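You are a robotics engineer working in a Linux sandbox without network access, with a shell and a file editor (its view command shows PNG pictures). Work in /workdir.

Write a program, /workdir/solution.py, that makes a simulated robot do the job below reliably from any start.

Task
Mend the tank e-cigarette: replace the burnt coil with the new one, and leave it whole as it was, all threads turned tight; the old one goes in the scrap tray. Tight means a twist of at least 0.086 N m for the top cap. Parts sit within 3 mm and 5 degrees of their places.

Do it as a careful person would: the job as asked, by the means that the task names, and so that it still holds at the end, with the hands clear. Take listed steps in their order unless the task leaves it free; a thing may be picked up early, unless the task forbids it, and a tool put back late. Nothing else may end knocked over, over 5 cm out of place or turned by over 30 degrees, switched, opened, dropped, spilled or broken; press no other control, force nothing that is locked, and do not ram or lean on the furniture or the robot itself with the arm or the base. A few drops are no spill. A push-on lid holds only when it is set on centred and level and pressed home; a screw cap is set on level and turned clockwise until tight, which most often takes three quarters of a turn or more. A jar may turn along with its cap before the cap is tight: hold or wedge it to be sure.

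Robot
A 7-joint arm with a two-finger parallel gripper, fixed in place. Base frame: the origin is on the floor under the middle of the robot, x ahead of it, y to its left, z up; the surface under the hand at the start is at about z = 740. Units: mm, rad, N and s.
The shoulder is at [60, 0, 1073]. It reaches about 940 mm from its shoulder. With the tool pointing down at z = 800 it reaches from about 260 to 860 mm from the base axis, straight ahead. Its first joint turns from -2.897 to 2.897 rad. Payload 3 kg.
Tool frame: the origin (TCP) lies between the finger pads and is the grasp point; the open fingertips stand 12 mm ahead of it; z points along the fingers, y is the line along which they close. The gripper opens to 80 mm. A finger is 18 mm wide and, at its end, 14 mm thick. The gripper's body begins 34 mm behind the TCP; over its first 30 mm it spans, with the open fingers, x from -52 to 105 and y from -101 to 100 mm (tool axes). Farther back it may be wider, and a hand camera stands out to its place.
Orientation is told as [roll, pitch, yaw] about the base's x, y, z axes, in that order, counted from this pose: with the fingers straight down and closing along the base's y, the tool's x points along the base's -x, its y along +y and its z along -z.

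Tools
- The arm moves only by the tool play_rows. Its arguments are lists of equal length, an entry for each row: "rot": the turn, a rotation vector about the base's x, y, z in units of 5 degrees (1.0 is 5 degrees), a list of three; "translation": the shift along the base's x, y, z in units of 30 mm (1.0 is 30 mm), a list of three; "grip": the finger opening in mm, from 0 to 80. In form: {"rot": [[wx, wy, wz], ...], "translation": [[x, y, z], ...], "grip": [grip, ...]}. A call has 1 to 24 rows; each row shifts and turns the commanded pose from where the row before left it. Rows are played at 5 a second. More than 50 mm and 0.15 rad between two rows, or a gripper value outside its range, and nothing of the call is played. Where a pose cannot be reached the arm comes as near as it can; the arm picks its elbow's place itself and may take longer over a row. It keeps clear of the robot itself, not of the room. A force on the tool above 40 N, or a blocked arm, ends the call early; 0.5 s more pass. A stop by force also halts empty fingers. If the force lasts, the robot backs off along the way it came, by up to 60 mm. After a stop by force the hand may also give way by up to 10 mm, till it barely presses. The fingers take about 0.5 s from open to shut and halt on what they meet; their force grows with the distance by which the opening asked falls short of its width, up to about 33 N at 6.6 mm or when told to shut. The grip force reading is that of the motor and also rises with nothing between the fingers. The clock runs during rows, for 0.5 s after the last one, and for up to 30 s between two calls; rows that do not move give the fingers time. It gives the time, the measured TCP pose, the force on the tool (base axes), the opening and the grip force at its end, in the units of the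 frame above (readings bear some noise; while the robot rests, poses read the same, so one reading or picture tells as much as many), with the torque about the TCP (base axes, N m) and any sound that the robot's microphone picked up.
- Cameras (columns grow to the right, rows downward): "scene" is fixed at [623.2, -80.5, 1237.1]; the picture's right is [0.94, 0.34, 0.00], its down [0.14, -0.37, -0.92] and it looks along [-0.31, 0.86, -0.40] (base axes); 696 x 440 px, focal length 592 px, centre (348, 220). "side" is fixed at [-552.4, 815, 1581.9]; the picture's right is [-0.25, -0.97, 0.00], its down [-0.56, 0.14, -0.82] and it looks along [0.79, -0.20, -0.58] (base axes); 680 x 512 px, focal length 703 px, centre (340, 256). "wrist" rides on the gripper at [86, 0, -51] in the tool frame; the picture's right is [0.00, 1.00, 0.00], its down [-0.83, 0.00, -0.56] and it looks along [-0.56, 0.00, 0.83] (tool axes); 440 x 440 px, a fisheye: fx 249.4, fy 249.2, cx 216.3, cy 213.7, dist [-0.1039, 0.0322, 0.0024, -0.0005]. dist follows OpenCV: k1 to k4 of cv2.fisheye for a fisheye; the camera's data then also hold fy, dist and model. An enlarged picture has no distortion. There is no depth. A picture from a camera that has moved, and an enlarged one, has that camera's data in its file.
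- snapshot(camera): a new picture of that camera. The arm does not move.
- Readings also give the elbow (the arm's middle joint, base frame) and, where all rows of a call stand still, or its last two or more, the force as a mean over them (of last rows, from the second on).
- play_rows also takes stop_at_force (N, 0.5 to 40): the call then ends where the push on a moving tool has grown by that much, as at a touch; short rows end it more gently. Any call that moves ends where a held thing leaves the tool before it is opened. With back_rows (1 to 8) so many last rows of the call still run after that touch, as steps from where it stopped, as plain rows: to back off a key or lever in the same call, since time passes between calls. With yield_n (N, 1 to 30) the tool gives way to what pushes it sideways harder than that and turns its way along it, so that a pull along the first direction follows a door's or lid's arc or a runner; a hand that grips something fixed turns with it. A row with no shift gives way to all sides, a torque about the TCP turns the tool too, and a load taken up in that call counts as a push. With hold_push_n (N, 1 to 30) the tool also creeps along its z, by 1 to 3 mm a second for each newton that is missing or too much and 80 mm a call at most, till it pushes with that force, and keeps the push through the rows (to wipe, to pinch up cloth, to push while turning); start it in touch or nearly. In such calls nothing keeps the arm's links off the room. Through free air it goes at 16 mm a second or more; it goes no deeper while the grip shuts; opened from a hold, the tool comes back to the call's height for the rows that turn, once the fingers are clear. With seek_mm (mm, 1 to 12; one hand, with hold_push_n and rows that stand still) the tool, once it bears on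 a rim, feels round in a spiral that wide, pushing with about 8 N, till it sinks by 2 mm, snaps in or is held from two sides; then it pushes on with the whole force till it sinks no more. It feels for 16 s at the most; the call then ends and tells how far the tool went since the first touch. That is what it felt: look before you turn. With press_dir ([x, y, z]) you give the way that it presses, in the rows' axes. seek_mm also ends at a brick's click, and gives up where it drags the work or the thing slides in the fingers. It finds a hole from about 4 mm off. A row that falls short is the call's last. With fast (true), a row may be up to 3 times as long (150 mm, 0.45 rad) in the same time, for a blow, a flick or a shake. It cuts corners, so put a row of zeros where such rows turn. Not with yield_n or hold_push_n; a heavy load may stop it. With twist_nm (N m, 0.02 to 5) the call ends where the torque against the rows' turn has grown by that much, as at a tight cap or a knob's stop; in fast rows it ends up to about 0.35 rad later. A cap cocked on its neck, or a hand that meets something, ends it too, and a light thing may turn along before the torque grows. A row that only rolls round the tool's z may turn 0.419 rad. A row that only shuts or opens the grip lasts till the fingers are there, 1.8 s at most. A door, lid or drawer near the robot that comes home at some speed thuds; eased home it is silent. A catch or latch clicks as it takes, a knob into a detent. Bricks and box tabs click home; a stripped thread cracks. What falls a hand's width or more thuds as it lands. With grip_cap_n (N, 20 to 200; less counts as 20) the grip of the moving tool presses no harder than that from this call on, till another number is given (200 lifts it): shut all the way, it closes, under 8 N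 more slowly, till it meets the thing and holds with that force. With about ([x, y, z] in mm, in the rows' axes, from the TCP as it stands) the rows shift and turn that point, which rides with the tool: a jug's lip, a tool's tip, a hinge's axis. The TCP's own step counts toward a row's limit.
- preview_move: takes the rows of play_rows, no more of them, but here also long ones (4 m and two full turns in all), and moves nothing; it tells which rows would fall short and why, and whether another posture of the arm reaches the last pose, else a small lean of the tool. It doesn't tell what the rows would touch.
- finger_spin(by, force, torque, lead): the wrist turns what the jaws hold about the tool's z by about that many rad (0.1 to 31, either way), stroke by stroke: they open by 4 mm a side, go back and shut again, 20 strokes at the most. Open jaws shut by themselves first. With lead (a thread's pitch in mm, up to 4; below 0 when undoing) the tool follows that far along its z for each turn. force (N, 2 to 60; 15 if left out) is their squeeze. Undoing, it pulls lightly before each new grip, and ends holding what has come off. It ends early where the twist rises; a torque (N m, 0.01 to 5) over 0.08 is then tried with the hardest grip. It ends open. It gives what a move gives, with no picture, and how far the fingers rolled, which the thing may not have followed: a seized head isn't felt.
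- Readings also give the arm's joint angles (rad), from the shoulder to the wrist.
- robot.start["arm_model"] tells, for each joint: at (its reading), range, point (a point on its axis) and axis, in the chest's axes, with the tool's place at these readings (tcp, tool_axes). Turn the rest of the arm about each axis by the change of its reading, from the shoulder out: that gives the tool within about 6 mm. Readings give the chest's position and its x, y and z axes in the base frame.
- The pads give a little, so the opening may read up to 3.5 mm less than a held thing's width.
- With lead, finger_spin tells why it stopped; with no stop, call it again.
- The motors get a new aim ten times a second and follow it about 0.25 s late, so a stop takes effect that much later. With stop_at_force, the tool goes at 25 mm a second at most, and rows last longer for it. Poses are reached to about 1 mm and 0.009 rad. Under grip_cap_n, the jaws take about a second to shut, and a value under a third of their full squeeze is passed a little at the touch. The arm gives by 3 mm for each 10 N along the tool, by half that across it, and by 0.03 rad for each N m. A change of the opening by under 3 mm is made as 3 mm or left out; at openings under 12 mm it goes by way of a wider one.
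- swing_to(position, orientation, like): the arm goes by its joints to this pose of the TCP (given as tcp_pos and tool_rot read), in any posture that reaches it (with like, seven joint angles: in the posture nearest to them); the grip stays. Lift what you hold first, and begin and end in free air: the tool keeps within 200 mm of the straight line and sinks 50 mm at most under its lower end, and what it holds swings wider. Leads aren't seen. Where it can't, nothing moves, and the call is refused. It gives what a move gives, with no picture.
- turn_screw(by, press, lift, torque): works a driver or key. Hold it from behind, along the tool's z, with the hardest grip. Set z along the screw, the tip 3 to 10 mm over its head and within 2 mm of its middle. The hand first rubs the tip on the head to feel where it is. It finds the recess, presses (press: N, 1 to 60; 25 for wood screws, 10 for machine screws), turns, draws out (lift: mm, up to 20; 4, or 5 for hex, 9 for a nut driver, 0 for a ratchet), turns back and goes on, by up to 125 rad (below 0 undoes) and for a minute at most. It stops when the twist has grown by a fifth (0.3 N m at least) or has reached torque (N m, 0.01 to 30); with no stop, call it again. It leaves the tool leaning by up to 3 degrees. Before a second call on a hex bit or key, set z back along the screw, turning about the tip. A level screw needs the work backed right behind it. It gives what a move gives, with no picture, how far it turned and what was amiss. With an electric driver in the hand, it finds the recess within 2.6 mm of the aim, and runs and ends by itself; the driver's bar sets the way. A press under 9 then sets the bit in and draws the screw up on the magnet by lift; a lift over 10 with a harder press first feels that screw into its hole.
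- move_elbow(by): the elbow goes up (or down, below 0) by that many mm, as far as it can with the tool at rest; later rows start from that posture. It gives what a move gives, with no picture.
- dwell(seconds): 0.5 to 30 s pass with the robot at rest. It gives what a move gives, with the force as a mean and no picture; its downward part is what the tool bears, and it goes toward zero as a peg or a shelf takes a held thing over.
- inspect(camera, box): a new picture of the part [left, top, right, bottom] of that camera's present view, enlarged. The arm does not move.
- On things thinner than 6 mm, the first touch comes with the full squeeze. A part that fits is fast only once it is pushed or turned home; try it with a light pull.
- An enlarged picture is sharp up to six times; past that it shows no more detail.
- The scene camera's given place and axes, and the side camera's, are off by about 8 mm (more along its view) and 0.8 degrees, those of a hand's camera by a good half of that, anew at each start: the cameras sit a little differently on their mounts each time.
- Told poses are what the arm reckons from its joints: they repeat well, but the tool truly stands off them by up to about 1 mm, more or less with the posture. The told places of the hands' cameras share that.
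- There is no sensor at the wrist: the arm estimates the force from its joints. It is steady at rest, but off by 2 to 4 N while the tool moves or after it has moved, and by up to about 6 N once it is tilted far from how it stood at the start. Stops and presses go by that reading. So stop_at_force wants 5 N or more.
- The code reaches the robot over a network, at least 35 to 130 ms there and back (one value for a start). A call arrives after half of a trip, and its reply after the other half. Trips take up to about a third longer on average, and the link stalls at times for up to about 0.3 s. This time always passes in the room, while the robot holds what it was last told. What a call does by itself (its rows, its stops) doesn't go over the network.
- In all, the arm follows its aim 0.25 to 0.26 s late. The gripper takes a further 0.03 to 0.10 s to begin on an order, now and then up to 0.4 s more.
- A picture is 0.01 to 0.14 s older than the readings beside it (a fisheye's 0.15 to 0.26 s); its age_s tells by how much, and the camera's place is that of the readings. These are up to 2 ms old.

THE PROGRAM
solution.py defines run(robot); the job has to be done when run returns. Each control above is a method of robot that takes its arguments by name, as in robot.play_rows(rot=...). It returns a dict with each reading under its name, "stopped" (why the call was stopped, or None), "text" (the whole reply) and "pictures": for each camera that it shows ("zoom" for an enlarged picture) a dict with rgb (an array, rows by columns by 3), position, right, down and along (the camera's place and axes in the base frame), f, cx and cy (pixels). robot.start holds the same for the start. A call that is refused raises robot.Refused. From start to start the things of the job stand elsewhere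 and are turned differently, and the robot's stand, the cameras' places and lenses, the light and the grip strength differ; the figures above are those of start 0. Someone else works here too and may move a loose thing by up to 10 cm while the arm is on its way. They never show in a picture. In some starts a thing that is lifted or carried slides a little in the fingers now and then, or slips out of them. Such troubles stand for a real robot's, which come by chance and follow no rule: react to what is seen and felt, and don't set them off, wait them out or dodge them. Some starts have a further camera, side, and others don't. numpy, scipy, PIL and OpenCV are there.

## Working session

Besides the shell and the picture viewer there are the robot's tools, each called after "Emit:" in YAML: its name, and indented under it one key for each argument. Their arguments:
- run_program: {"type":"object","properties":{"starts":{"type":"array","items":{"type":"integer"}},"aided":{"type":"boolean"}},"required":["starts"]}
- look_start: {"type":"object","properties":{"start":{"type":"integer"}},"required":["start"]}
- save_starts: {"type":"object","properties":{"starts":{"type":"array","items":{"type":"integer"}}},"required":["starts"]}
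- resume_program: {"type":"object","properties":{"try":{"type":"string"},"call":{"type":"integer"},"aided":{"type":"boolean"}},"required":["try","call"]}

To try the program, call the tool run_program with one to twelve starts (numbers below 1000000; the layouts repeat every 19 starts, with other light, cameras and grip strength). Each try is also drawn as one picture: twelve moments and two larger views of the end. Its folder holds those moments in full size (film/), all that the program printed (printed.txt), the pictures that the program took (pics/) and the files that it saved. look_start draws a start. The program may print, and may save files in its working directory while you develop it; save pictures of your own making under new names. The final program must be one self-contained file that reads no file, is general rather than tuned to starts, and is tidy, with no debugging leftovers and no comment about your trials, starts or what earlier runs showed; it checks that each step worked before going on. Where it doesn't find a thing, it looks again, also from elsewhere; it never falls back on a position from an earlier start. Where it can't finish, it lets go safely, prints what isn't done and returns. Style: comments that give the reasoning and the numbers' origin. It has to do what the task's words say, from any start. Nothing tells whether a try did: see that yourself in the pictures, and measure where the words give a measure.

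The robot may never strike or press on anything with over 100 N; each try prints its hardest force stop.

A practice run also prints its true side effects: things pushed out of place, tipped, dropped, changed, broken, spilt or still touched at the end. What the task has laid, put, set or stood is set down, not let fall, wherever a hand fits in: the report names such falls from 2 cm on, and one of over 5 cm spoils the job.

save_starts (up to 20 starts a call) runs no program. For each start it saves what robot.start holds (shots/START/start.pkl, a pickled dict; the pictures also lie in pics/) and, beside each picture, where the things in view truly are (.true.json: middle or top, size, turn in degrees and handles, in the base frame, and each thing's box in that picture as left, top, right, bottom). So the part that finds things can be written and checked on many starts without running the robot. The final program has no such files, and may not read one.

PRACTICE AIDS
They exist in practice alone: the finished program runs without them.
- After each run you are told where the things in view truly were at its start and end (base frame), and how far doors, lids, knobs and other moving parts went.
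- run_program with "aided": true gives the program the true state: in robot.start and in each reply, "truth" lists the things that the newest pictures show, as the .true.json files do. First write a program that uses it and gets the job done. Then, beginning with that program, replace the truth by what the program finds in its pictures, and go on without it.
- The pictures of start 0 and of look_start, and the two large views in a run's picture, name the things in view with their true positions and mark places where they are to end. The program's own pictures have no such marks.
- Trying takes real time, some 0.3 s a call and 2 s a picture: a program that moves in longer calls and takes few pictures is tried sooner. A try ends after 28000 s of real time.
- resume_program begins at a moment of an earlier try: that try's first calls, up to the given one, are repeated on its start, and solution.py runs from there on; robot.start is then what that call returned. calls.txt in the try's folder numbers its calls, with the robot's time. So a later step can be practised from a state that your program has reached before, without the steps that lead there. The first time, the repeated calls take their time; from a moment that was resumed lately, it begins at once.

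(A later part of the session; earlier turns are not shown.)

```bash
cd /workdir; sed -n 330,680p src/prog.py
```

```text
    "glass", outline=[(0, 12.5), (23.95, 12.5)], rims=[(12.55, 0.1), (12.5, 24), (11, 24)],
    walls=[(12.5, 1, 23)], marks=[("amber", 12.5, 14)], seat=8.5, hold=15.0, squeeze=20)
CAP = Part(
    "top cap",
    outline=[(0, 9.25), (20.1, 9.25), (20.15, 12.9), (33, 12.9), (34, 11.85), (34.01, 6.9), (37, 6.9), (37.01, 6.4),
             (48.85, 6.4), (49.85, 5.4)],
    rims=[(9.25, 0), (12.85, 20.15), (12.85, 33), (11.85, 34), (6.9, 34.05), (6.9, 37), (6.4, 48.85), (5.4, 49.9)],
    walls=[(9.25, 1, 19), (13.1, 21, 31), (6.4, 38, 48)], marks=[("dark", 6.4, 43)], seat=12.4, hold=27.8)
BASE_HEIGHT = 85.3  # the battery's top over the table

Fit = namedtuple("Fit", "pose edges colour")  # with the shares of the contour and of the marks that were found


def colour_share(view, marks, shifts):
    shares = [sample(view.colours[colour], view.project(p + shifts[:, None])).mean(1) for colour, p in marks]
    return np.prod(shares, axis=0) ** (1 / len(shares)) if shares else np.zeros(len(shifts))


def search(view, model, guesses, frame, reach, screen):
    """Slide each guess along the first two columns of `frame`; the poses that fit best come first.

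    The parts have many parallel rims 1 to 3 mm apart, so just following the nearest edges from a rough
    guess would often end one rim off.
    """
    step = max(0.5, reach / 14)
    blur = max(1.0, 0.6 * step * view.scale(guesses[0].foot))
    field = cv2.GaussianBlur(view.crests, (0, 0), blur) * np.float32(2.5 * blur)  # 1 on a clear edge
    grid = np.arange(-reach, reach + step / 2, step)
    shifts = np.dstack(np.meshgrid(grid, grid)).reshape(-1, 2) @ frame[:, :2].T
    found = []
    for guess in guesses:
        points, tangents, marks = model.drawing(guess, view, screen)
        if len(points) >= 30:
            nx, ny = view.normals(points, tangents)[1].T
            agree = sample(field, view.project(points + shifts[:, None])) * np.c_[nx * nx - ny * ny, 2 * nx * ny]
            score = np.clip(agree.sum(2), -0.3, 1).mean(1) + 0.3 * colour_share(view, marks, shifts)
            found.append((score.max(), guess.moved(shifts[score.argmax()])))
    return [pose for _, pose in sorted(found, key=lambda each: -each[0])]


def snap_to_edges(view, model, pose, frame, slack, screen):
    """Least squares on the nearest edges. slack: the shifts and turns to expect along frame's columns."""
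    total, prior, scale = np.zeros(6), 1 / np.square(slack), view.scale(pose.foot)
    for reach in np.maximum(2.0, scale * np.array([0.8, 0.6, 0.45, 0.35, 0.3])):
        points, tangents, marks = model.drawing(pose, view, screen)
        if len(points) < 30:
            return Fit(pose, 0.0, 0.0)
        px, normals = view.normals(points, tangents)
        gap, weight = view.edges(px, normals, reach)
        weight = weight * view.shows(px)
        moves = list(frame.T) + [np.cross(e, points - model.middle(pose)) for e in frame.T]
        J = np.array([((view.project(points + 1e-3 * m) - px) * normals).sum(1) / 1e-3 for m in moves]).T
        step = np.zeros(6)
        for _ in range(4):
            # Neighbouring points err together, so each counts as if it were good to 2 px only.
            w = weight / (1 + ((gap - J @ step) / (0.3 * reach)) ** 2) / 2 ** 2
            step = np.linalg.solve(J.T @ (w[:, None] * J) + np.diag(prior), J.T @ (w * gap) - prior * total)
        total += step
        pose = pose.moved(frame @ step[:3], turn(frame @ step[3:]), model.middle(pose))
    hit = (weight > 0.3) & (np.abs(gap - J @ step) < max(1.0, 0.13 * scale))
    return Fit(pose, hit.mean(), colour_share(view, marks, np.zeros((1, 3)))[0])


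def best_fit(view, model, guesses, frame, reach, slack, screen):
    fits = [Fit(guesses[0], 0.0, 0.0)]
    for pose in search(view, model, guesses, frame, reach, screen)[:4]:
        if reach > 8:
            pose = (search(view, model, [pose], frame, 2.5, screen) or [pose])[0]
        fits.append(snap_to_edges(view, model, pose, frame, slack, screen))
    return max(fits, key=lambda fit: fit.edges + 0.3 * fit.colour)


def resting_poses(part, middle, floor):
    """Every way in which a part can rest on a level floor, with its middle over a point."""
    stands = Pose([*middle[:2], floor])
    poses = [stands] + ([] if part is GLASS else [Pose(stands.at(part.length), -UP)])
    # A coil lies on its flange and its upper end; the cap on its ring, or on that and its chimney.
    for slope in {GLASS: [0], CAP: [0, 0.19]}.get(part, [-0.055]):
        for angle in np.arange(0, np.pi if part is GLASS else 2 * np.pi, np.pi / 18):
            axis = unit(heading(angle) + slope * UP)
            pose = Pose(middle - axis * part.length / 2, axis)
            poses.append(pose.moved(UP * (floor - part.surface(pose)[:, 2].min())))
    return poses


# ---------------------------------------------------------------- the arm and its camera

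def finger_boxes(opening):
    """Each finger is a pad, and a stem that flares outward behind it."""
    return [((-9, min(s * near, s * far), back), (9, max(s * near, s * far), front)) for s in (-1, 1)
            for near, far, back, front in ((opening / 2, opening / 2 + 14.3, -4, 12),
                                           (opening / 2 + 8, opening / 2 + 28, -34, -4))]


@lru_cache
def hand_points(opening):
    """Points on the outside of the hand, at most 8 mm apart."""
    points = []
    for low, high in PALM + CAMERA_AND_WRIST + finger_boxes(opening):
        grid = np.stack(np.meshgrid(*[np.linspace(a, b, int((b - a) / 8) + 2) for a, b in zip(low, high)]), -1)
        points.append(grid[((grid == low) | (grid == high)).any(-1)])
    return np.concatenate(points)


class Arm:
    """Moves in terms of the TCP, a yaw and a pitch: the fingers always close along a level line."""

    def __init__(self, robot):
        self.robot, self.state = robot, robot.start
        self.grip = float(np.clip(self.opening, 0, 80))
        self.part = self.held = None  # what the fingers hold, and its pose in tool axes
        self.yaw = 0.0
        self.recount_yaw()

    @property
    def p(self):
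        return np.array(self.state["tcp_pos"], float)

    @property
    def R(self):
        return Rotation.from_euler("xyz", self.state["tool_rot"]).as_matrix() @ tool_axes(0)

    @property
    def opening(self):
        return self.state["opening"]

    @property
    def pitch(self):
        return np.arctan2(-self.R[:, 2] @ heading(self.yaw), -self.R[2, 2])

    @property
    def carried(self):
        return self.held.moved(self.p, self.R)

    def recount_yaw(self):
        """Take the yaw's whole turns from the last joint, which reads 0 when the yaw is the arm's azimuth."""
        self.track_yaw(azimuth(self.p) - self.state["joint angles"][6])

    def track_yaw(self, about):
        self.yaw = wrap_near(np.arctan2(-self.R[0, 1], self.R[1, 1]), about)

    def way(self, corners, step=30.0):
        """Poses (TCP, yaw, pitch) along straight legs, each at most one row from the last."""
        poses = []
        for (p, *angles), (q, *to) in zip(corners, corners[1:]):
            # A row may turn 0.15 rad.
            rows = max(np.linalg.norm(q - p) / step, np.linalg.norm(np.subtract(to, angles)) / 0.13)
            for t in np.linspace(0, 1, int(rows) + 2)[1:]:
                poses.append((p + t * (q - p), *(np.array(angles) + t * np.subtract(to, angles))))
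        return poses

    def play(self, shifts, turns, **options):
        """One call of play_rows, from mm and rad; notices a held part's loss."""
        self.state = self.robot.play_rows(translation=(np.array(shifts) / 30).tolist(), grip=[self.grip] * len(shifts),
                                          rot=(np.array(turns) / np.radians(5)).tolist(), **options)
        self.track_yaw(self.yaw + np.sum(turns, axis=0)[2] / 2)
        if self.part and self.opening < 8:
            part, self.part = self.part, None
            raise Mishap(f"the {part.name} slipped out of the fingers")
        return self.state["stopped"]

    def follow(self, poses, **options):
        """Go through these poses. Returns why the arm stopped early, or None."""
        path = [(self.p, self.R)] + [(p, tool_axes(yaw, pitch)) for p, yaw, pitch in poses]
        # The arm lags by 0.25 s and a picture by as much again, so one still row ends the move.
        path.append(path[-1])
        shifts = [q - p for (p, _), (q, _) in zip(path, path[1:])]
        turns = [Rotation.from_matrix(Q @ R.T).as_rotvec() for (_, R), (_, Q) in zip(path, path[1:])]
        for k in range(0, len(shifts), 24):
            if self.play(shifts[k:k + 24], turns[k:k + 24], **options):
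                return self.state["stopped"]
        return None

    def go(self, p, yaw=None, pitch=None, step=30.0, **options):
        to = (np.array(p, float), self.yaw if yaw is None else yaw, self.pitch if pitch is None else pitch)
        return self.follow(self.way([(self.p, self.yaw, self.pitch), to], step), **options)

    def go_exactly(self, p, yaw, pitch):
        """Friction in the joints leaves up to 1 mm of a move undone; ask again for what is missing."""
        for _ in range(5):
            askew = Rotation.from_matrix(self.R.T @ tool_axes(yaw, pitch)).magnitude()
            if np.linalg.norm((p - self.p) * [1, 1, 0.5]) < 0.35 and askew < 0.012:
                break
            self.go(p, yaw, pitch)
        if np.linalg.norm(p - self.p) > 3:
            raise Mishap("the hand can't get to its place")

    def lower(self, by, force, step=2.0):
        """Go straight down until the push grows by `force`; returns whether it did."""
        rows = min(24, int(by / step) + 1)
        return bool(self.play([-UP * by / rows] * rows, np.zeros((rows, 3)), stop_at_force=force))

    def set_grip(self, opening, **options):
        self.grip = float(opening)
        self.play(np.zeros((3, 3)), np.zeros((3, 3)), **options)

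    def let_go(self, room=14):
        self.part = None
        self.set_grip(min(80, self.opening + room))

    def spin(self, **options):
        self.state = self.robot.finger_spin(**options)
        self.recount_yaw()
        return self.state["text"]


class Eye:
    """The hand's camera. Its pose is taken from the tool's, so that their common error drops out."""

    def __init__(self, arm):
        self.arm, self.robot = arm, arm.robot
        self.at, self.axes = CAMERA_AT, CAMERA_AXES
        self.wide = self.robot.start["pictures"]["wrist"]
        self.gain = self.view(self.wide, 1.0).gain

    def view(self, pic, gain):
        return View(pic, self.arm.p + self.arm.R @ self.at, self.axes @ self.arm.R.T, gain)

    def snapshot(self):
        view = self.view(self.robot.snapshot(camera="wrist")["pictures"]["wrist"], self.gain)
        self.gain = view.gain
        return view

    def zoom(self, points, margin):
        """An enlarged picture of some points and a margin, in mm, around them."""
        wide = self.view(self.wide, 1.0)
        px = wide.project(points)
        size = wide.rgb.shape[0]
        half = np.ptp(px, axis=0).max() / 2 + margin * wide.scale(points.mean(0))
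        half = np.clip(half, size / 12, size / 2)  # past six times there is no more detail
        centre = np.clip((px.min(0) + px.max(0)) / 2, half, size - half)
        box = [int(v) for v in (*(centre - half), *(centre + half))]
        return self.view(self.robot.inspect(camera="wrist", box=box)["pictures"]["zoom"], self.gain)

    def behind_hand(self, points):
        """Which points the fingers and the palm hide."""
        start = (points - self.arm.p) @ self.arm.R
        with np.errstate(divide="ignore", invalid="ignore"):
            per_mm = 1 / (self.at - start)
            hidden = np.zeros(points.shape[:-1], bool)
            for low, high in PALM + finger_boxes(self.arm.opening):
                a, b = (low - start) * per_mm, (high - start) * per_mm
                hidden |= np.maximum(np.minimum(a, b).max(-1), 0) < np.minimum(np.maximum(a, b).min(-1), 1)
        return hidden

    def calibrate(self):
        """The camera sits some 4 mm and 0.5 degrees off its told place; the fingers show by how much."""
        arm = self.arm
        arm.set_grip(44)
        tool, fingers = Pose(arm.p, arm.R[:, 2], arm.R[:, 1]), Fingers(arm.opening)
        view = self.zoom(fingers.drawing(tool, None, None)[0], 10)
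        guesses = [tool.moved(depth * view.axes[2]) for depth in np.arange(-9, 9.1, 1.5)]
        fit = best_fit(view, fingers, guesses, view.axes.T, 8, [3, 3, 3, 0.005, 0.005, 0.005], None)
        if fit.edges < 0.6:
            return False
        seen = np.c_[np.cross(fit.pose.side, fit.pose.axis), fit.pose.side, fit.pose.axis]
        self.at, self.axes = (view.eye - fit.pose.foot) @ seen, view.axes @ seen
        return True

    def locate(self, part, guesses, reach, rise=1.0, tilt=0.01, view=None):
        """The pose of a part that isn't in the hand, or None if it isn't within `reach` of a guess.

        rise and tilt: by how much its height and its axis may differ from the guess.
        """
        arm = self.arm
        view = view or self.zoom(np.concatenate([part.surface(guess) for guess in guesses]), reach + 2)

        def screen(points):
            return self.behind_hand(points) | (arm.part.hides(arm.carried, points, view.eye) if arm.part else False)

        fit = best_fit(view, part, guesses, np.eye(3), reach, [3, 3, rise, tilt, tilt, 0.1], screen)
        return fit.pose if fit.edges > 0.42 and fit.colour > 0.25 else None

    def check_grip(self):
        """Measure how the part sits in the fingers; it can slide between the pads and turn about their line."""
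        arm, part = self.arm, self.arm.part
        view = self.zoom(part.surface(arm.carried), 7)
        frame, pads = arm.R[:, [0, 2, 1]], arm.p + arm.R @ GROOVES
        for reach, swing in ((4, 0.1), (12, 0.9)):
            guesses = [arm.carried.moved(0, turn(a * frame[:, 2]), pads) for a in np.arange(-swing, swing + 0.01, 0.1)]
            fit = best_fit(view, part, guesses, frame, reach, [2, 2, 0.5, 0.01, 0.01, 0.06], self.behind_hand)
            if fit.edges > 0.5 and fit.colour > 0.2:
                arm.held = fit.pose.moved(-arm.R.T @ arm.p, arm.R.T)
                return True
        return False


# ---------------------------------------------------------------- what stands on the table

class Room:
    """A map of the table around the tank, to keep the hand off things."""

    CELL, HALF = 2.0, 480.0
    LOW = 31.0  # the holder is the highest of the low things; the tray and the block are lower
    BATTERY = 37.0  # its far corners lie this far from the tank's axis
    LEAN = 0.35  # the leaflet's board leans back by 0.5 mm for each mm of height

    def __init__(self, base):
        self.base, self.corner = base, base[:2] - self.HALF
        steps = np.arange(0, 2 * self.HALF, self.CELL)
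        self.cells = np.dstack([*np.meshgrid(self.corner[0] + steps, self.corner[1] + steps),
                                np.full((len(steps),) * 2, TABLE)])
        self.bare = np.zeros(self.cells.shape[:2], bool)
        self.to_tall = self.to_low = None
        self.stack = CAP.seat + CAP.length  # how high the tank stands over its base
        self.loose = {}  # the parts on the table, with their poses

    def distances(self, mask):
        outside, inside = (cv2.distanceTransform(m.astype(np.uint8), cv2.DIST_L2, 5) for m in (~mask, mask))
        return (outside - inside) * np.float32(self.CELL)

    def read(self, view, eye):
        """Which cells a picture shows, and which of them are bare."""
        px = view.project(self.cells)
        shown = view.shows(px) & ~eye.behind_hand(self.cells)
        return shown, shown & (sample(view.colours["green"], px) > 0.5)

    def add(self, view, eye):
        """Pictures from different places add up: a cell that one of them shows green is bare."""
        self.bare |= self.read(view, eye)[1]
        # Only the leaflet's board and what lies past the table's edge are over 110 mm across.
        self.to_tall = self.distances(opened(~self.bare, 110 / self.CELL))
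        self.to_low = self.distances(opened(~self.bare, 3))

    def refresh(self, view, eye):
        """Loose things may have been moved: believe the newest picture."""
        shown, bare = self.read(view, eye)
        self.bare = np.where(shown, bare, self.bare)
        self.to_low = self.distances(opened(~self.bare, 3))

    def forget(self, part, pose):
        """Clear the cells that a part covers or hides, as it is about to be taken."""
        self.loose.pop(part, None)
        self.bare |= np.linalg.norm((self.cells - part.middle(pose))[..., :2], axis=-1) < part.length / 2 + part.radius + 8
        self.to_low = self.distances(opened(~self.bare, 3))

    def lookup(self, distances, points):
        return sample(distances, (np.reshape(points, (1, -1, 3))[..., :2] - self.corner) / self.CELL)[0]

    def clearance(self, points, low_things=True):
        """The least distance from these points to anything that stands on the table."""
        def column(centre, radius, top):
            return np.maximum(np.linalg.norm((points - centre)[:, :2], axis=1) - radius, points[:, 2] - top)

        height = points[:, 2] - TABLE
        gaps = [np.maximum(self.lookup(self.to_tall, points) + self.LEAN * height, height - 280),
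                column(self.base, self.BATTERY, self.base[2]), column(self.base, 14, self.base[2] + self.stack)]
        if low_things:
            gaps.append(np.maximum(self.lookup(self.to_low, points), height - self.LOW))
        for part, pose in self.loose.items():
            outside = part.surface(pose) - part.middle(pose)
```

```bash
cd /workdir; sed -n 680,1100p src/prog.py; cat dev/debug.py
```

```text
            outside = part.surface(pose) - part.middle(pose)
            gaps.append(column(part.middle(pose), np.linalg.norm(outside[:, :2], axis=1).max(),
                               part.middle(pose)[2] + outside[:, 2].max()))
        return min(gap.min() for gap in gaps)

    def hand_clearance(self, p, yaw, pitch, opening, low_things=True):
        return self.clearance(p + hand_points(round(opening)) @ tool_axes(yaw, pitch).T, low_things)


def batteries(view):
    """Places of blue patches of the battery's size, each with the share of green around it.

    The leaflet shows blue batteries too, but on white.
    """
    found = []
    for px in view.blobs("blue"):
        point = view.on_level(px.mean(0), TABLE + 0.75 * BASE_HEIGHT)[0]
        if np.isfinite(point).all() and 250 < np.hypot(*point[:2]) < 950:
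            scale = view.scale(point)
            if 500 < len(px) / scale ** 2 < 5000:
                ring = px.mean(0) + np.array([[r * scale * heading(a)[:2] for a in np.arange(0, 6.2, 0.2)] for r in (50, 65)])
                found.append((sample(view.colours["green"], ring).mean(), point))
    return sorted((each for each in found if each[0] > 0.15), key=lambda each: -each[0])


def odd_spots(view, part, around):
    """Points where something small lies on the table or in the tray, those with the part's colour first."""
    scale = view.scale(around)
    thing = np.maximum(view.colours["green"], view.colours["orange"]) < 0.5
    odd = (thing & ~opened(thing, 32 * scale)).astype(np.float32)  # no part is over 26 mm thick
    colour = part.marks[0][0]
    tint = view.colours[colour] * (6 if colour == "red" else 2 * odd)  # the red rings are thin
    heat = cv2.GaussianBlur(odd + tint.astype(np.float32), (0, 0), 6 * scale)
    peaks = np.argwhere((heat == cv2.dilate(heat, np.ones((int(24 * scale),) * 2))) & (heat > 0.2))
    peaks = peaks[np.argsort(-heat[tuple(peaks.T)])]
    return [p for p in view.on_level(peaks[:, ::-1], TABLE + part.radius) if np.isfinite(p).all()]


# ---------------------------------------------------------------- the job

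Grasp = namedtuple("Grasp", "swing pitch")  # swing: the hand's yaw, less the heading of a lying part's lower end


def stands(pose):
    return abs(pose.axis[2]) > 0.8


class Job:
    def __init__(self, robot):
        self.robot, self.arm = robot, Arm(robot)
        self.eye = Eye(self.arm)
        self.room = self.tray = None
        self.to_do = []

    def mend(self):
        steps = [("find the e-cigarette, the tray and the new coil", self.survey),
                 ("unscrew the top cap", lambda: self.take_off(CAP, self.unscrew, self.park)),
                 ("lift off the glass", lambda: self.take_off(GLASS, lambda: None, self.park)),
                 ("put the burnt coil in the tray", self.scrap_old_coil),
                 ("push in the new coil", lambda: self.put_on(NEW_COIL)),
                 ("set the glass on", lambda: self.put_on(GLASS)),
                 ("screw the top cap tight", lambda: self.put_on(CAP))]
        self.to_do = [name for name, _ in steps]
        for name, step in steps:
            step()
            print("Done:", self.to_do.pop(0))

    def tries(self, what, attempt):
        """Run a step until it reports success."""
        for _ in range(TRIES):
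            try:
                if attempt():
                    return
            except Mishap as mishap:
                print(f"While trying to {what}: {mishap}.")
                self.free_hand()
        raise Stuck(f"couldn't {what}")

    def free_hand(self):
        """Set down what the fingers hold, if anything, and rise clear."""
        if self.arm.part:
            try:
                self.park()
            except Mishap:
                self.arm.lower(max(1.0, self.arm.p[2] - TABLE - 12), 6, step=8)
        self.arm.let_go()
        self.arm.go(self.arm.p + 45 * UP)

    # ---- getting about

    def travel(self, p, yaw, pitch=0.0):
        """Go up, across and down, at the lowest height at which the hand and its load clear everything."""
        arm = self.arm
        body = hand_points(round(max(arm.grip, arm.opening)))
        if arm.part:
            body = np.r_[body, arm.part.surface(arm.held)]
        for level in np.arange(max(arm.p[2], p[2]), TABLE + 500, 10):
            start, end = np.r_[arm.p[:2], level], np.r_[p[:2], level]
            corners = [(start, arm.yaw, arm.pitch), (end, yaw, pitch)]
            if (arm.pitch > 1) != (pitch > 1):
                corners.insert(1, ((start + end) / 2, azimuth(p) + YAW_BEFORE_LEVEL, 0.0))
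            across = [corners[0]] + arm.way(corners, step=12)
            if level > TABLE + 310 or all(self.room.clearance(q + body @ tool_axes(*angles).T) > 8 for q, *angles in across):
                break
        if arm.follow(arm.way([(arm.p, arm.yaw, arm.pitch), *corners, (np.array(p, float), yaw, pitch)])):
            raise Mishap("the arm was stopped on its way")

    def overviews(self, centre):
        """Carry the camera to three places over a point, high above the leaflet's board."""
        for ahead, left in ((-110, 0), (20, 130), (20, -130)):
            yaw = azimuth(centre)
            p = np.r_[(centre + ahead * heading(yaw) + left * heading(yaw + np.pi / 2))[:2], TABLE + 320]
            if self.arm.p[2] < p[2] - 5:
                self.arm.go(np.r_[self.arm.p[:2], p[2]])
            if self.arm.pitch > 1:
                self.arm.go(self.arm.p, azimuth(self.arm.p) + YAW_BEFORE_LEVEL, 0.0)
            self.arm.go(p, yaw, 0.0, step=40)
            yield self.eye.snapshot()

    # ---- finding things

    def survey(self):
        pictures = self.robot.start["pictures"].values()
        views = [View(pic, pic["position"], [pic["right"], pic["down"], pic["along"]]) for pic in pictures]
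        hints = sorted((each for view in views for each in batteries(view)), key=lambda each: -each[0])
        # Failing those, look along the arc that the arm reaches.
        for hint in [point for _, point in hints[:4]] + [600 * heading(a) for a in (0.5, -0.3, 1.3, -1.1)]:
            if self.find_tank(hint):
                break
        else:
            raise Stuck("no e-cigarette in sight")
        for view in self.overviews(self.room.base):
            self.room.add(view, self.eye)
            self.spot_tray(view)
        # Open nothing before the spare is known to be there.
        self.room.loose[NEW_COIL] = self.find(NEW_COIL)

    def find_tank(self, hint):
        for view in self.overviews(hint):
            if not self.eye.calibrate():
                continue
            for _, point in batteries(view)[:2]:
                # The tank stands 9 mm off the battery's middle, and the blue patch gives that to 15 mm.
                cap = self.eye.locate(CAP, [Pose([*point[:2], TABLE + BASE_HEIGHT + CAP.seat])], 28)
                if cap:
                    self.room = Room(np.r_[cap.foot[:2], TABLE + BASE_HEIGHT])
                    return True
        return False

    def spot_tray(self, view):
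        """Note the tray's middle if the picture shows the whole of it, 110 by 80 mm and 22 high."""
        for px in view.blobs("orange"):
            rim = view.on_level(px, TABLE + 15)
            if np.isfinite(rim).all():
                middle, sides, _ = cv2.minAreaRect(rim[:, :2].astype(np.float32))
                if 68 < min(sides) < 105 and 95 < max(sides) < 135 and np.linalg.norm(middle - self.room.base[:2]) < 450:
                    self.tray = np.r_[middle, TABLE + 4]
                    return True
        return False

    def in_tray(self, point):
        return self.tray is not None and np.linalg.norm((point - self.tray)[:2]) < 50

    def find(self, part):
        """Search the table for a part: first around the tank, then farther out."""
        base, yaw = self.room.base, azimuth(self.room.base)
        self.arm.set_grip(80)
        for centre in [base] + [base + 230 * heading(yaw + a) for a in (np.pi, 1.9, -1.9)]:
            for wide in self.overviews(centre):
                self.spot_tray(wide)
                floor = np.r_[centre[:2], TABLE]
                view = self.eye.zoom(floor[None], 230)
                column = view.project(np.linspace(base, base + self.room.stack * UP, 8))
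                spots = [p for p in odd_spots(view, part, floor)
                         if self.room.lookup(self.room.to_tall, p)[0] > -15 and not self.eye.behind_hand(p)
                         and np.linalg.norm(column - view.project(p), axis=1).min() > 12 * view.scale(base)]
                for spot in spots[:4]:
                    guesses = resting_poses(part, spot, self.tray[2] if self.in_tray(spot) else TABLE)
                    pose = self.eye.locate(part, guesses, 0.4 * part.length + 3, tilt=0.03)
                    if pose:
                        return pose
        raise Stuck(f"the {part.name} is nowhere in sight")

    def on_tank(self, part, reach=5):
        """Hover over the tank and look for a part on it."""
        base = self.room.base
        self.arm.set_grip(44)
        self.travel(base + (self.room.stack + 30) * UP, azimuth(base))
        return self.eye.locate(part, [Pose(base + (part.seat + rise) * UP) for rise in (0, 1.5, 3, 5)], reach, tilt=0.02)

    # ---- taking and setting down

    def hand_for(self, part, pose, grasp):
        """The TCP, yaw, pitch and opening for a grasp, and the width that the fingers should meet."""
        width = 2 * np.interp(part.hold, *part.outline.T)
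        if stands(pose):
            pads, yaw = part.middle(pose) + (part.hold - part.length / 2) * UP, azimuth(pose.foot) + grasp.swing
        else:
            pads, yaw = pose.at(part.hold), np.arctan2(-pose.axis[1], -pose.axis[0]) + grasp.swing
            if abs(np.sin(grasp.swing)) > 0.7:
                pads, width = part.middle(pose), part.length
        # The last joint's range is one full turn, with its middle 0.7 rad to the left of the arm.
        yaw = wrap_near(yaw, azimuth(pads) + 0.7)
        R = tool_axes(yaw, grasp.pitch)
        p = pads - R @ GROOVES
        lowest = (p + hand_points(round(width)) @ R.T)[:, 2].min()
        p[2] += max(0.0, part.surface(pose)[:, 2].min() + 1.3 - lowest)
        return (p, yaw, grasp.pitch, width + 16), width

    def choose_grasp(self, part, pose):
        """The plainest grasp that has room. The first is the one with which a part can go on the tank."""
        swings = [s * a for a in np.arange(0, 3.2, np.pi / 8) for s in (1, -1)] if stands(pose) else \
            [0, np.pi, np.pi / 2, -np.pi / 2, 0.4, -0.4, np.pi + 0.4, np.pi - 0.4]
        grasps = [Grasp(swing, pitch) for pitch in (0, 0.35, -0.35, 0.6) for swing in swings]
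        for low_things, margin in ((True, 4), (True, 1), (False, 4), (False, 0)):
            for grasp in grasps:
                if self.room.hand_clearance(*self.hand_for(part, pose, grasp)[0], low_things) > margin:
                    return grasp
        raise Stuck(f"the hand has no room to take the {part.name}")

    def grab(self, part, pose, grasp):
        """Come down on a part from 40 mm above it, looking on the way, and shut the fingers."""
        arm = self.arm
        (p, yaw, pitch, opening), width = self.hand_for(part, pose, grasp)
        arm.grip = opening
        self.travel(p + 40 * UP, yaw, pitch)
        for above, reach in ((40, 10), (0, 4)):
            turned = [pose.moved(0, turn(a * UP), part.middle(pose)) for a in (-0.2, -0.1, 0.1, 0.2)]
            pose = self.eye.locate(part, [pose] + ([] if stands(pose) else turned), reach, tilt=0.02)
            if pose is None:
                raise Mishap(f"the {part.name} isn't where it was")
            p, new_yaw = self.hand_for(part, pose, grasp)[0][:2]
            yaw = wrap_near(new_yaw, yaw)
            if above:
                arm.go(np.r_[p[:2], arm.p[2]], yaw, pitch)
                if arm.lower(arm.p[2] - p[2] - 1, 9, step=5):
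                    raise Mishap(f"the hand met something on its way down to the {part.name}")
        arm.go_exactly(p, yaw, pitch)
        arm.set_grip(0, grip_cap_n=part.squeeze)
        if not -3.5 < arm.opening - width < 2.5:
            raise Mishap(f"the fingers missed the {part.name}")
        arm.part, arm.held = part, pose.moved(-arm.R.T @ arm.p, arm.R.T)

    def pick_up(self, part):
        """Take a part from the table, as it lies. Returns whether it can go on the tank in this grasp."""
        pose = self.room.loose.pop(part, None) or self.find(part)
        # Look first from close by, from the side that faces the arm.
        self.arm.grip = 60
        self.travel(np.r_[part.middle(pose)[:2], TABLE + 150], azimuth(pose.foot))
        floor = self.tray[2] if self.in_tray(pose.foot) else TABLE
        pose = self.eye.locate(part, resting_poses(part, part.middle(pose), floor), 12, tilt=0.03)
        if pose is None:
            raise Mishap(f"the {part.name} isn't where it was")
        self.room.refresh(self.eye.snapshot(), self.eye)
        self.room.forget(part, pose)
        if part is GLASS and not stands(pose) and self.choose_grasp(part, pose) != (0, 0):
            pose = part.flipped(pose)  # its ends are alike
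        grasp = self.choose_grasp(part, pose)
        self.grab(part, pose, grasp)
        self.arm.go(self.arm.p + 12 * UP)
        return grasp.pitch == 0 and (pose.axis[2] > 0.8 if stands(pose) else grasp.swing == 0)

    def pitch_to_rest(self):
        """The hand's pitch at which the held part stands upright, lies level, or else will fall on its side."""
        x, y, z = self.arm.held.axis
        upright = np.arctan2(x, -z)
        if abs(y) > 0.7:
            return self.arm.pitch
        for pitch in (upright, wrap_near(upright - np.pi / 2, 0), wrap_near(upright + np.pi / 2, 0)):
            if abs(pitch) < 0.8:
                return pitch
        # It is upside down. It tips over from 0.5 rad, and the palm meets the table at 0.8.
        return 0.72

    def set_down(self, places, low_things=True):
        """Set the held part down at the first of these places where the hand has room."""
        arm, part = self.arm, self.arm.part
        self.eye.check_grip()
        pitch = self.pitch_to_rest()

        def hand_at(place, yaw):
            pose = arm.held.moved(0, tool_axes(yaw, pitch))
            return place - np.r_[part.middle(pose)[:2], part.surface(pose)[:, 2].min()]

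        swings = [s * a for a in np.arange(0, 2, np.pi / 8) for s in (1, -1)]
        options = ((place, azimuth(place) + swing) for place in places for swing in swings)
        place, yaw = next(((place, yaw) for place, yaw in options if self.room.hand_clearance(
            hand_at(place, yaw), yaw, pitch, arm.opening + 16, low_things) > 5), (None, None))
        if place is None:
            raise Mishap(f"there is no room to set the {part.name} down")
        self.travel(hand_at(place, yaw) + (12 if low_things else 30) * UP, yaw, pitch)
        self.eye.check_grip()
        pitch = self.pitch_to_rest()
        p = hand_at(place, yaw)
        arm.go(p + 10 * UP, yaw, pitch)
        for _ in range(3):
            # The reading may jump by 4 N as a move begins, which can end it early.
            arm.lower(arm.p[2] - p[2] + 1, 6)
            if arm.p[2] < p[2] + 1.5:
                break
        else:
            raise Mishap(f"something lies under the {part.name}")
        self.room.loose[part] = arm.carried
        arm.let_go()
        arm.go(arm.p + 40 * UP)

    def park(self):
        """Set the held part down on bare table near the tank, out of the way of what is still to come."""
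        room, part = self.room, self.arm.part
        yaw = azimuth(room.base)
        if self.arm.pitch < 1:
            room.refresh(self.eye.snapshot(), self.eye)
        keep_off = [(other.middle(pose), 70) for other, pose in room.loose.items()]
        # Only the cap stands high enough to meet the palm as it takes a coil, or the level wrist.
        keep_off += [(pose.foot, 135) for other, pose in room.loose.items() if {part, other} == {CAP, NEW_COIL}]
        if part is CAP:
            keep_off += [(room.base - back * heading(yaw + LEVEL_YAW + np.pi), 80) for back in (120, 200, 280)]
        near = 100 if stands(self.arm.carried) else 160  # a lying part may have to be taken at any yaw
        places = [np.r_[(room.base + r * heading(yaw + np.pi + s * a))[:2], TABLE]
                  for r in range(near, 300, 25) for a in np.arange(0, 1.8, 0.25) for s in (-1, 1)]
        self.set_down([p for p in places if room.lookup(room.to_low, p)[0] > 35
                       and all(np.linalg.norm((p - q)[:2]) > gap for q, gap in keep_off)])

    # ---- taking the tank apart

    def take_off(self, part, loosen, put_away):
        room = self.room
        under = {CAP: GLASS.seat + GLASS.length, GLASS: OLD_COIL.seat + OLD_COIL.length, OLD_COIL: 16}[part]
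        gripped = False

        def attempt():
            nonlocal gripped
            pose = self.on_tank(part)
            if pose is None:
                if gripped:
                    room.stack = under
                return gripped
            self.grab(part, pose, Grasp(0, 0))
            if not gripped:
                room.base = self.arm.carried.foot - part.seat * UP
            gripped = True
            loosen()
            self.arm.go(self.arm.p + (room.base[2] + under + 10 - self.arm.carried.foot[2]) * UP, step=10)
            whole, room.stack = room.stack, under
            try:
                put_away()
            except Mishap:
                room.stack = whole  # it may have fallen back on
                raise
            return True

        self.tries(f"take off the {part.name}", attempt)

    def unscrew(self):
        """The thread is 2.5 turns long; a call lasts a minute at most."""
        for _ in range(4):
            if "come off" in self.arm.spin(by=-20, force=25, lead=-THREAD_PITCH):
                self.arm.set_grip(0, grip_cap_n=CAP.squeeze)
                return
        self.arm.let_go()
        raise Mishap("the cap didn't come off its thread")

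    def twist_out(self):
        """Free the coil from the base's bore.

        Its O-ring holds more than the battery weighs, and the battery stands loose in its holder: a straight
        pull lifts it out. Twisted to and fro under a slight lift, the coil creeps out by 2 mm a rad.
        """
        arm = self.arm
        p, yaw = arm.p, arm.yaw
        for stroke in range(1, 25):
            arm.go(p + min(1.5 + stroke, 8) * UP, yaw + stroke % 2, 0.0)
            if stroke >= 8 and stroke % 2 == 0:
                base = self.eye.locate(BASE, [Pose(self.room.base + rise * UP) for rise in range(9)], 2)
                if base and base.foot[2] < self.room.base[2] + 1.5:
                    return
        arm.lower(8, 8)
        arm.let_go()
        raise Mishap("the burnt coil sticks in the base")

    def into_tray(self):
        """Look at the tray once more from close by, as it is loose, and set the held coil in it."""
        arm = self.arm
        pitch = self.pitch_to_rest()

        def look():
            self.travel(np.r_[self.tray[:2], max(arm.p[2], TABLE + 130)], azimuth(self.tray), pitch)
            return self.spot_tray(self.eye.snapshot())

        if self.tray is None or not look():
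            if not any(self.spot_tray(view) for view in self.overviews(self.room.base)):
                raise Stuck("the scrap tray is nowhere in sight")
            look()
        self.set_down([self.tray], low_things=False)

    def scrap_old_coil(self):
        self.take_off(OLD_COIL, self.twist_out, self.into_tray)

        def attempt():
            pose = self.room.loose.get(OLD_COIL) or self.find(OLD_COIL)
            self.room.loose[OLD_COIL] = pose
            if not self.in_tray(OLD_COIL.middle(pose)):
                self.pick_up(OLD_COIL)
                self.into_tray()
            return True

        self.tries("put the burnt coil in the tray", attempt)

    # ---- building the tank up

    def put_on(self, part):
        room, arm = self.room, self.arm
        under, over = room.stack, part.seat + part.length
        maybe_on = False

        def attempt():
            nonlocal maybe_on
            pose = self.on_tank(part) if maybe_on else None
            if pose:
                self.grab(part, pose, Grasp(0, 0))
                arm.go(arm.p + (0 if part is CAP else 12) * UP)


# ======== development only ========
import time as _t
_N=[0]
_bf=best_fit
def best_fit(view, model, guesses, frame, reach, slack, screen):
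    t=_t.process_time(); fit=_bf(view, model, guesses, frame, reach, slack, screen); _N[0]+=1
    name=getattr(model,'name','fingers')
    print('   fit%03d %-10s n=%d reach=%.0f foot %s axis %s edges %.2f colour %.2f  (%.1f px/mm, %.1fs)'%(_N[0],name,len(guesses),reach,fit.pose.foot.round(2),fit.pose.axis.round(3),fit.edges,fit.colour,view.scale(fit.pose.foot),_t.process_time()-t))
    im=(255*np.clip(view.rgb/220,0,1)**.75).astype(np.uint8)[:,:,::-1].copy()
    for p in view.project(model.drawing(fit.pose,view,screen)[0]):
        if abs(p).max()<2000: cv2.circle(im,tuple(np.round(p*16).astype(int)),12,(0,255,255),-1,cv2.LINE_AA,4)
    cv2.putText(im,'%d %s %.2f %.2f'%(_N[0],name,fit.edges,fit.colour),(4,434),0,.6,(255,255,255),2)
    cv2.imwrite('fit%03d.jpg'%_N[0],im)
    return fit
class _Spy:
    def __init__(s,r): s.r=r; s.start=r.start; s.Refused=r.Refused; s.n=0; s.truth={}
    def __getattr__(s,k):
        f=getattr(s.r,k)
        def call(**a):
            r=f(**a); s.n+=1
            for t in r.get('truth') or []: s.truth[t['name']]=t
            if 'tcp_pos' in r and k not in('inspect','snapshot'):
                o={x:y for x,y in a.items() if x not in('rot','translation','grip')}
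                extra=' '.join(l for l in r['text'].split('\n') if not l.startswith(('time_s','tcp_pos','tool_rot','wrist_force','torque','opening','gripper_force','joint','elbow','chest','mean force')))
                print('%3d t=%.0f %s n=%d %s p=%s q7=%.2f o=%.1f F=%s %s'%(s.n,r['time_s'],k[:6],len(a.get('grip',[])),o or '',r['tcp_pos'],r['joint angles'][6],r['opening'],r['wrist_force'],extra[:260]))
            return r
        return call
_cg=Eye.check_grip
def _check(self):
    ok=_cg(self); print('      held',self.arm.held.foot.round(2),self.arm.held.axis.round(3),ok); return ok
Eye.check_grip=_check
_cal=Eye.calibrate
def _calib(self):
    ok=_cal(self); print('      camera',self.at.round(2),np.degrees(Rotation.from_matrix(self.axes@CAMERA_AXES.T).as_rotvec()).round(2),ok); return ok
Eye.calibrate=_calib
_add=Room.add
def _add2(self,view,eye):
    _add(self,view,eye); cv2.imwrite('map.png',np.dstack([(self.to_tall<0)*255,self.bare*120,(self.to_low<0)*200]).astype(np.uint8)[::-1])
Room.add=_add2
_run=run
def run(robot):
    np.set_printoptions(suppress=True)
    _run(_Spy(robot))
```

```bash
cd /workdir; sed -n 1083,1189p src/prog.py; ls runs | tail -3
```

```text
                self.into_tray()
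            return True

        self.tries("put the burnt coil in the tray", attempt)

    # ---- building the tank up

    def put_on(self, part):
        room, arm = self.room, self.arm
        under, over = room.stack, part.seat + part.length
        maybe_on = False

        def attempt():
            nonlocal maybe_on
            pose = self.on_tank(part) if maybe_on else None
            if pose:
                self.grab(part, pose, Grasp(0, 0))
                arm.go(arm.p + (0 if part is CAP else 12) * UP)
            else:
                room.stack, maybe_on = under, False
                while not self.pick_up(part):
                    self.park()
            room.stack, maybe_on = under, True
            try:
                if not (pose and part is CAP):
                    self.mount(part)
                if part is CAP:
                    self.screw_tight()
            finally:
                room.stack = under if arm.part else over + 5
            return self.seated(part)

        self.tries(f"put the {part.name} on", attempt)
        room.stack = over

    def mount(self, part):
        """Bring the held part over the tank, line it up by sight and lower it home."""
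        arm, room, eye = self.arm, self.room, self.eye

        def hand_at(foot):
            pitch = np.arctan2(arm.held.axis[0], -arm.held.axis[2])
            yaw = azimuth(foot) + (LEVEL_YAW if pitch > 1 else 0)
            return foot - tool_axes(yaw, pitch) @ arm.held.foot, yaw, pitch

        eye.check_grip()
        # From 30 mm over the stack the camera sees the base past the held part.
        self.travel(*hand_at(room.base + (room.stack + 30) * UP))
        for _ in range(3):
            arm.go(*hand_at(room.base + (room.stack + 30) * UP))
            below = GLASS if part is CAP else BASE
            seen = eye.locate(below, [Pose(room.base + below.seat * UP)], 5)
            if seen is None:
                raise Mishap(f"the {below.name} can't be made out under the {part.name}")
            base = seen.foot - below.seat * UP
            p, yaw, pitch = hand_at(base + (room.stack + 3) * UP)
            arm.go(p, yaw, pitch)
            if not eye.check_grip():
                raise Mishap(f"the {part.name} can't be made out in the fingers")
            arm.go_exactly(*hand_at(base + (room.stack + 3) * UP))
            # The cap comes to rest on the start of its thread, 2.3 mm high. The coil's O-ring takes 12 N,
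            # under which the arm gives by 3 mm.
            home = base[2] + part.seat + (2.3 if part is CAP else 0)
            force, give = (15, 5) if part is NEW_COIL else (7, 1.5)
            for _ in range(2):
                arm.lower(arm.carried.foot[2] - home + give, force, step=1.0)
                if arm.carried.foot[2] < home + 1.3:
                    if part is not CAP or abs(pitch) > 0.03:
                        arm.let_go()
                        arm.go(arm.p + 25 * UP)
                    return
        raise Mishap(f"the {part.name} doesn't go home")

    def screw_tight(self):
        arm = self.arm
        if not arm.part:
            self.room.stack = CAP.seat + CAP.length + 3
            pose = self.on_tank(CAP)
            if pose is None:
                raise Mishap("the cap didn't stay on the tank")
            self.grab(CAP, pose, Grasp(0, 0))
        arm.part = None  # finger_spin ends open
        for _ in range(5):
            if "twist at the wrist rose" in arm.spin(by=20, force=25, torque=TIGHT, lead=THREAD_PITCH):
                arm.set_grip(44)
                return
        raise Mishap("the cap turns without getting tight")

    def seated(self, part):
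        """Whether the part sits on the tank at its height; a coil that isn't pushed home stands 4 mm proud."""
        pose = self.on_tank(part)
        if pose is None:
            raise Mishap(f"the {part.name} isn't on the tank")
        off = pose.foot - self.room.base - part.seat * UP
        return np.hypot(*off[:2]) < 2.5 and off[2] < 1.3 and pose.axis[2] > np.cos(np.radians(4))

    def stand_clear(self):
        self.free_hand()
        self.arm.go(np.r_[self.arm.p[:2], max(self.arm.p[2], TABLE + 300)])


def run(robot):
    job = Job(robot)
    try:
        job.mend()
    except (Stuck, Mishap, robot.Refused) as reason:
        print(f"Stopped: {reason}. Not done: {'; '.join(job.to_do)}.")
    job.stand_clear()
017_start0
018_start0
019_start0
```

```bash
cd /workdir; cat src/prog.py dev/debug.py > solution.py; python -c "import solution"
```

```text
(no output)
```

Emit:
run_program:
  starts: [0]
  aided: true

```text
start 0: the program ran to its end; ended at 157 s after 81 calls; force stops 0; side effects: none; picture: runs/020_start0/film.png
truly, at the start (base frame, mm): tank glass middle [424.0, 566.0, 846.0], turned -45.0 degrees; new coil middle [555.0, 520.0, 747.0], turned -102.0 degrees; top cap middle [424.0, 566.0, 855.0], turned -45.0 degrees; mouthpiece middle [424.0, 566.0, 877.0], turned -45.0 degrees; scrap tray top [269.0, 721.0, 744.0], turned -45.0 degrees; returned e-cigarette middle [418.0, 572.0, 793.0], turned -45.0 degrees; coil block middle [537.0, 438.0, 748.0], turned -45.0 degrees
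truly, at the end (base frame, mm): tank glass middle [417.0, 466.0, 752.0], turned -28.0 degrees; new coil middle [555.0, 520.0, 747.0], turned -102.0 degrees; top cap middle [351.0, 498.0, 757.0], turned -44.0 degrees; mouthpiece middle [351.0, 498.0, 779.0], turned -44.0 degrees; burnt coil middle [424.0, 565.0, 845.0], turned -45.0 degrees; scrap tray top [269.0, 721.0, 744.0], turned -45.0 degrees; returned e-cigarette middle [418.0, 572.0, 793.0], turned -45.0 degrees; coil block middle [537.0, 438.0, 748.0], turned -45.0 degrees; scrap tray middle [269.0, 721.0, 751.0], turned -45.0 degrees; tank leaflet middle [575.0, 848.0, 873.0], turned -42.0 degrees
=[416.8, 462.9, 771.1] q7=-0.16 o=25.2 F=[1.2, -2.3, 0.0] 
 58 t=132 play_r n=6 {'stop_at_force': 6} p=[416.1, 463.7, 759.9] q7=-0.15 o=25.2 F=[1.4, 0.1, 0.7] 
 59 t=133 play_r n=3  p=[416.7, 462.6, 758.8] q7=-0.15 o=39.2 F=[1.2, 0.4, -0.3] 
 60 t=134 play_r n=3  p=[416.3, 462.5, 799.2] q7=-0.17 o=39.2 F=[2.9, -0.6, -2.1] 
Done: lift off the glass
 61 t=135 play_r n=3  p=[416.3, 462.5, 799.2] q7=-0.17 o=44.3 F=[2.9, -0.6, -1.9] 
 62 t=138 play_r n=9  p=[423.4, 565.0, 884.3] q7=0.13 o=44.3 F=[1.2, -2.0, -1.0] 
   fit014 burnt coil n=4 reach=5 foot [424.27 565.37 832.87] axis [0.01  0.004 1.   ] edges 0.72 colour 0.00  (9.5 px/mm, 0.2s)
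 64 t=139 play_r n=3  p=[423.5, 565.0, 884.5] q7=0.13 o=44.3 F=[1.1, -1.9, -0.8] 
 65 t=141 play_r n=4  p=[423.3, 563.5, 884.4] q7=0.15 o=44.3 F=[1.6, -1.3, -1.6] 
   fit015 burnt coil n=4 reach=5 foot [423.96 565.02 833.11] axis [0.013 0.007 1.   ] edges 0.72 colour 0.00  (9.6 px/mm, 0.2s)
 67 t=142 play_r n=3  p=[423.2, 563.5, 884.4] q7=0.15 o=44.3 F=[1.7, -1.3, -1.6] 
 68 t=144 play_r n=4  p=[423.2, 563.5, 884.4] q7=0.15 o=44.3 F=[1.6, -1.2, -1.7] 
   fit016 burnt coil n=4 reach=5 foot [423.89 565.03 833.15] axis [0.012 0.007 1.   ] edges 0.73 colour 0.00  (9.6 px/mm, 0.2s)
 70 t=145 play_r n=3  p=[423.2, 563.5, 884.4] q7=0.15 o=44.3 F=[1.5, -1.2, -1.6] 
 71 t=146 play_r n=4  p=[424.2, 564.9, 884.4] q7=0.13 o=44.3 F=[2.3, -1.9, -1.0] 
   fit017 burnt coil n=4 reach=5 foot [424.31 565.16 833.13] axis [0.01  0.007 1.   ] edges 0.72 colour 0.00  (9.5 px/mm, 0.2s)
 73 t=148 play_r n=3  p=[424.2, 564.9, 884.4] q7=0.13 o=44.3 F=[2.2, -1.9, -0.9] 
 74 t=149 play_r n=4  p=[423.5, 563.6, 884.8] q7=0.15 o=44.3 F=[2.2, -1.3, -1.9] 
   fit018 burnt coil n=4 reach=5 foot [424.3  565.22 833.27] axis [0.009 0.001 1.   ] edges 0.71 colour 0.00  (9.6 px/mm, 0.2s)
 76 t=151 play_r n=3  p=[423.5, 563.5, 884.8] q7=0.15 o=44.3 F=[2.3, -1.4, -1.8] 
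 77 t=152 play_r n=4  p=[423.4, 563.6, 884.8] q7=0.15 o=44.3 F=[2.3, -1.4, -1.8] 
   fit019 burnt coil n=4 reach=5 foot [423.99 564.83 833.6 ] axis [0.012 0.008 1.   ] edges 0.70 colour 0.00  (9.6 px/mm, 0.2s)
Stopped: couldn't take off the burnt coil. Not done: put the burnt coil in the tray; push in the new coil; set the glass on; screw the top cap tight.
 79 t=154 play_r n=3  p=[423.1, 563.8, 883.8] q7=0.14 o=58.0 F=[2.5, -1.7, -1.5] 
 80 t=155 play_r n=3  p=[423.4, 564.0, 929.7] q7=0.13 o=58.0 F=[2.3, -1.3, -2.5] 
 81 t=157 play_r n=5  p=[423.0, 563.6, 1039.4] q7=0.09 o=58.0 F=[-0.3, -0.5, 0.0]
```

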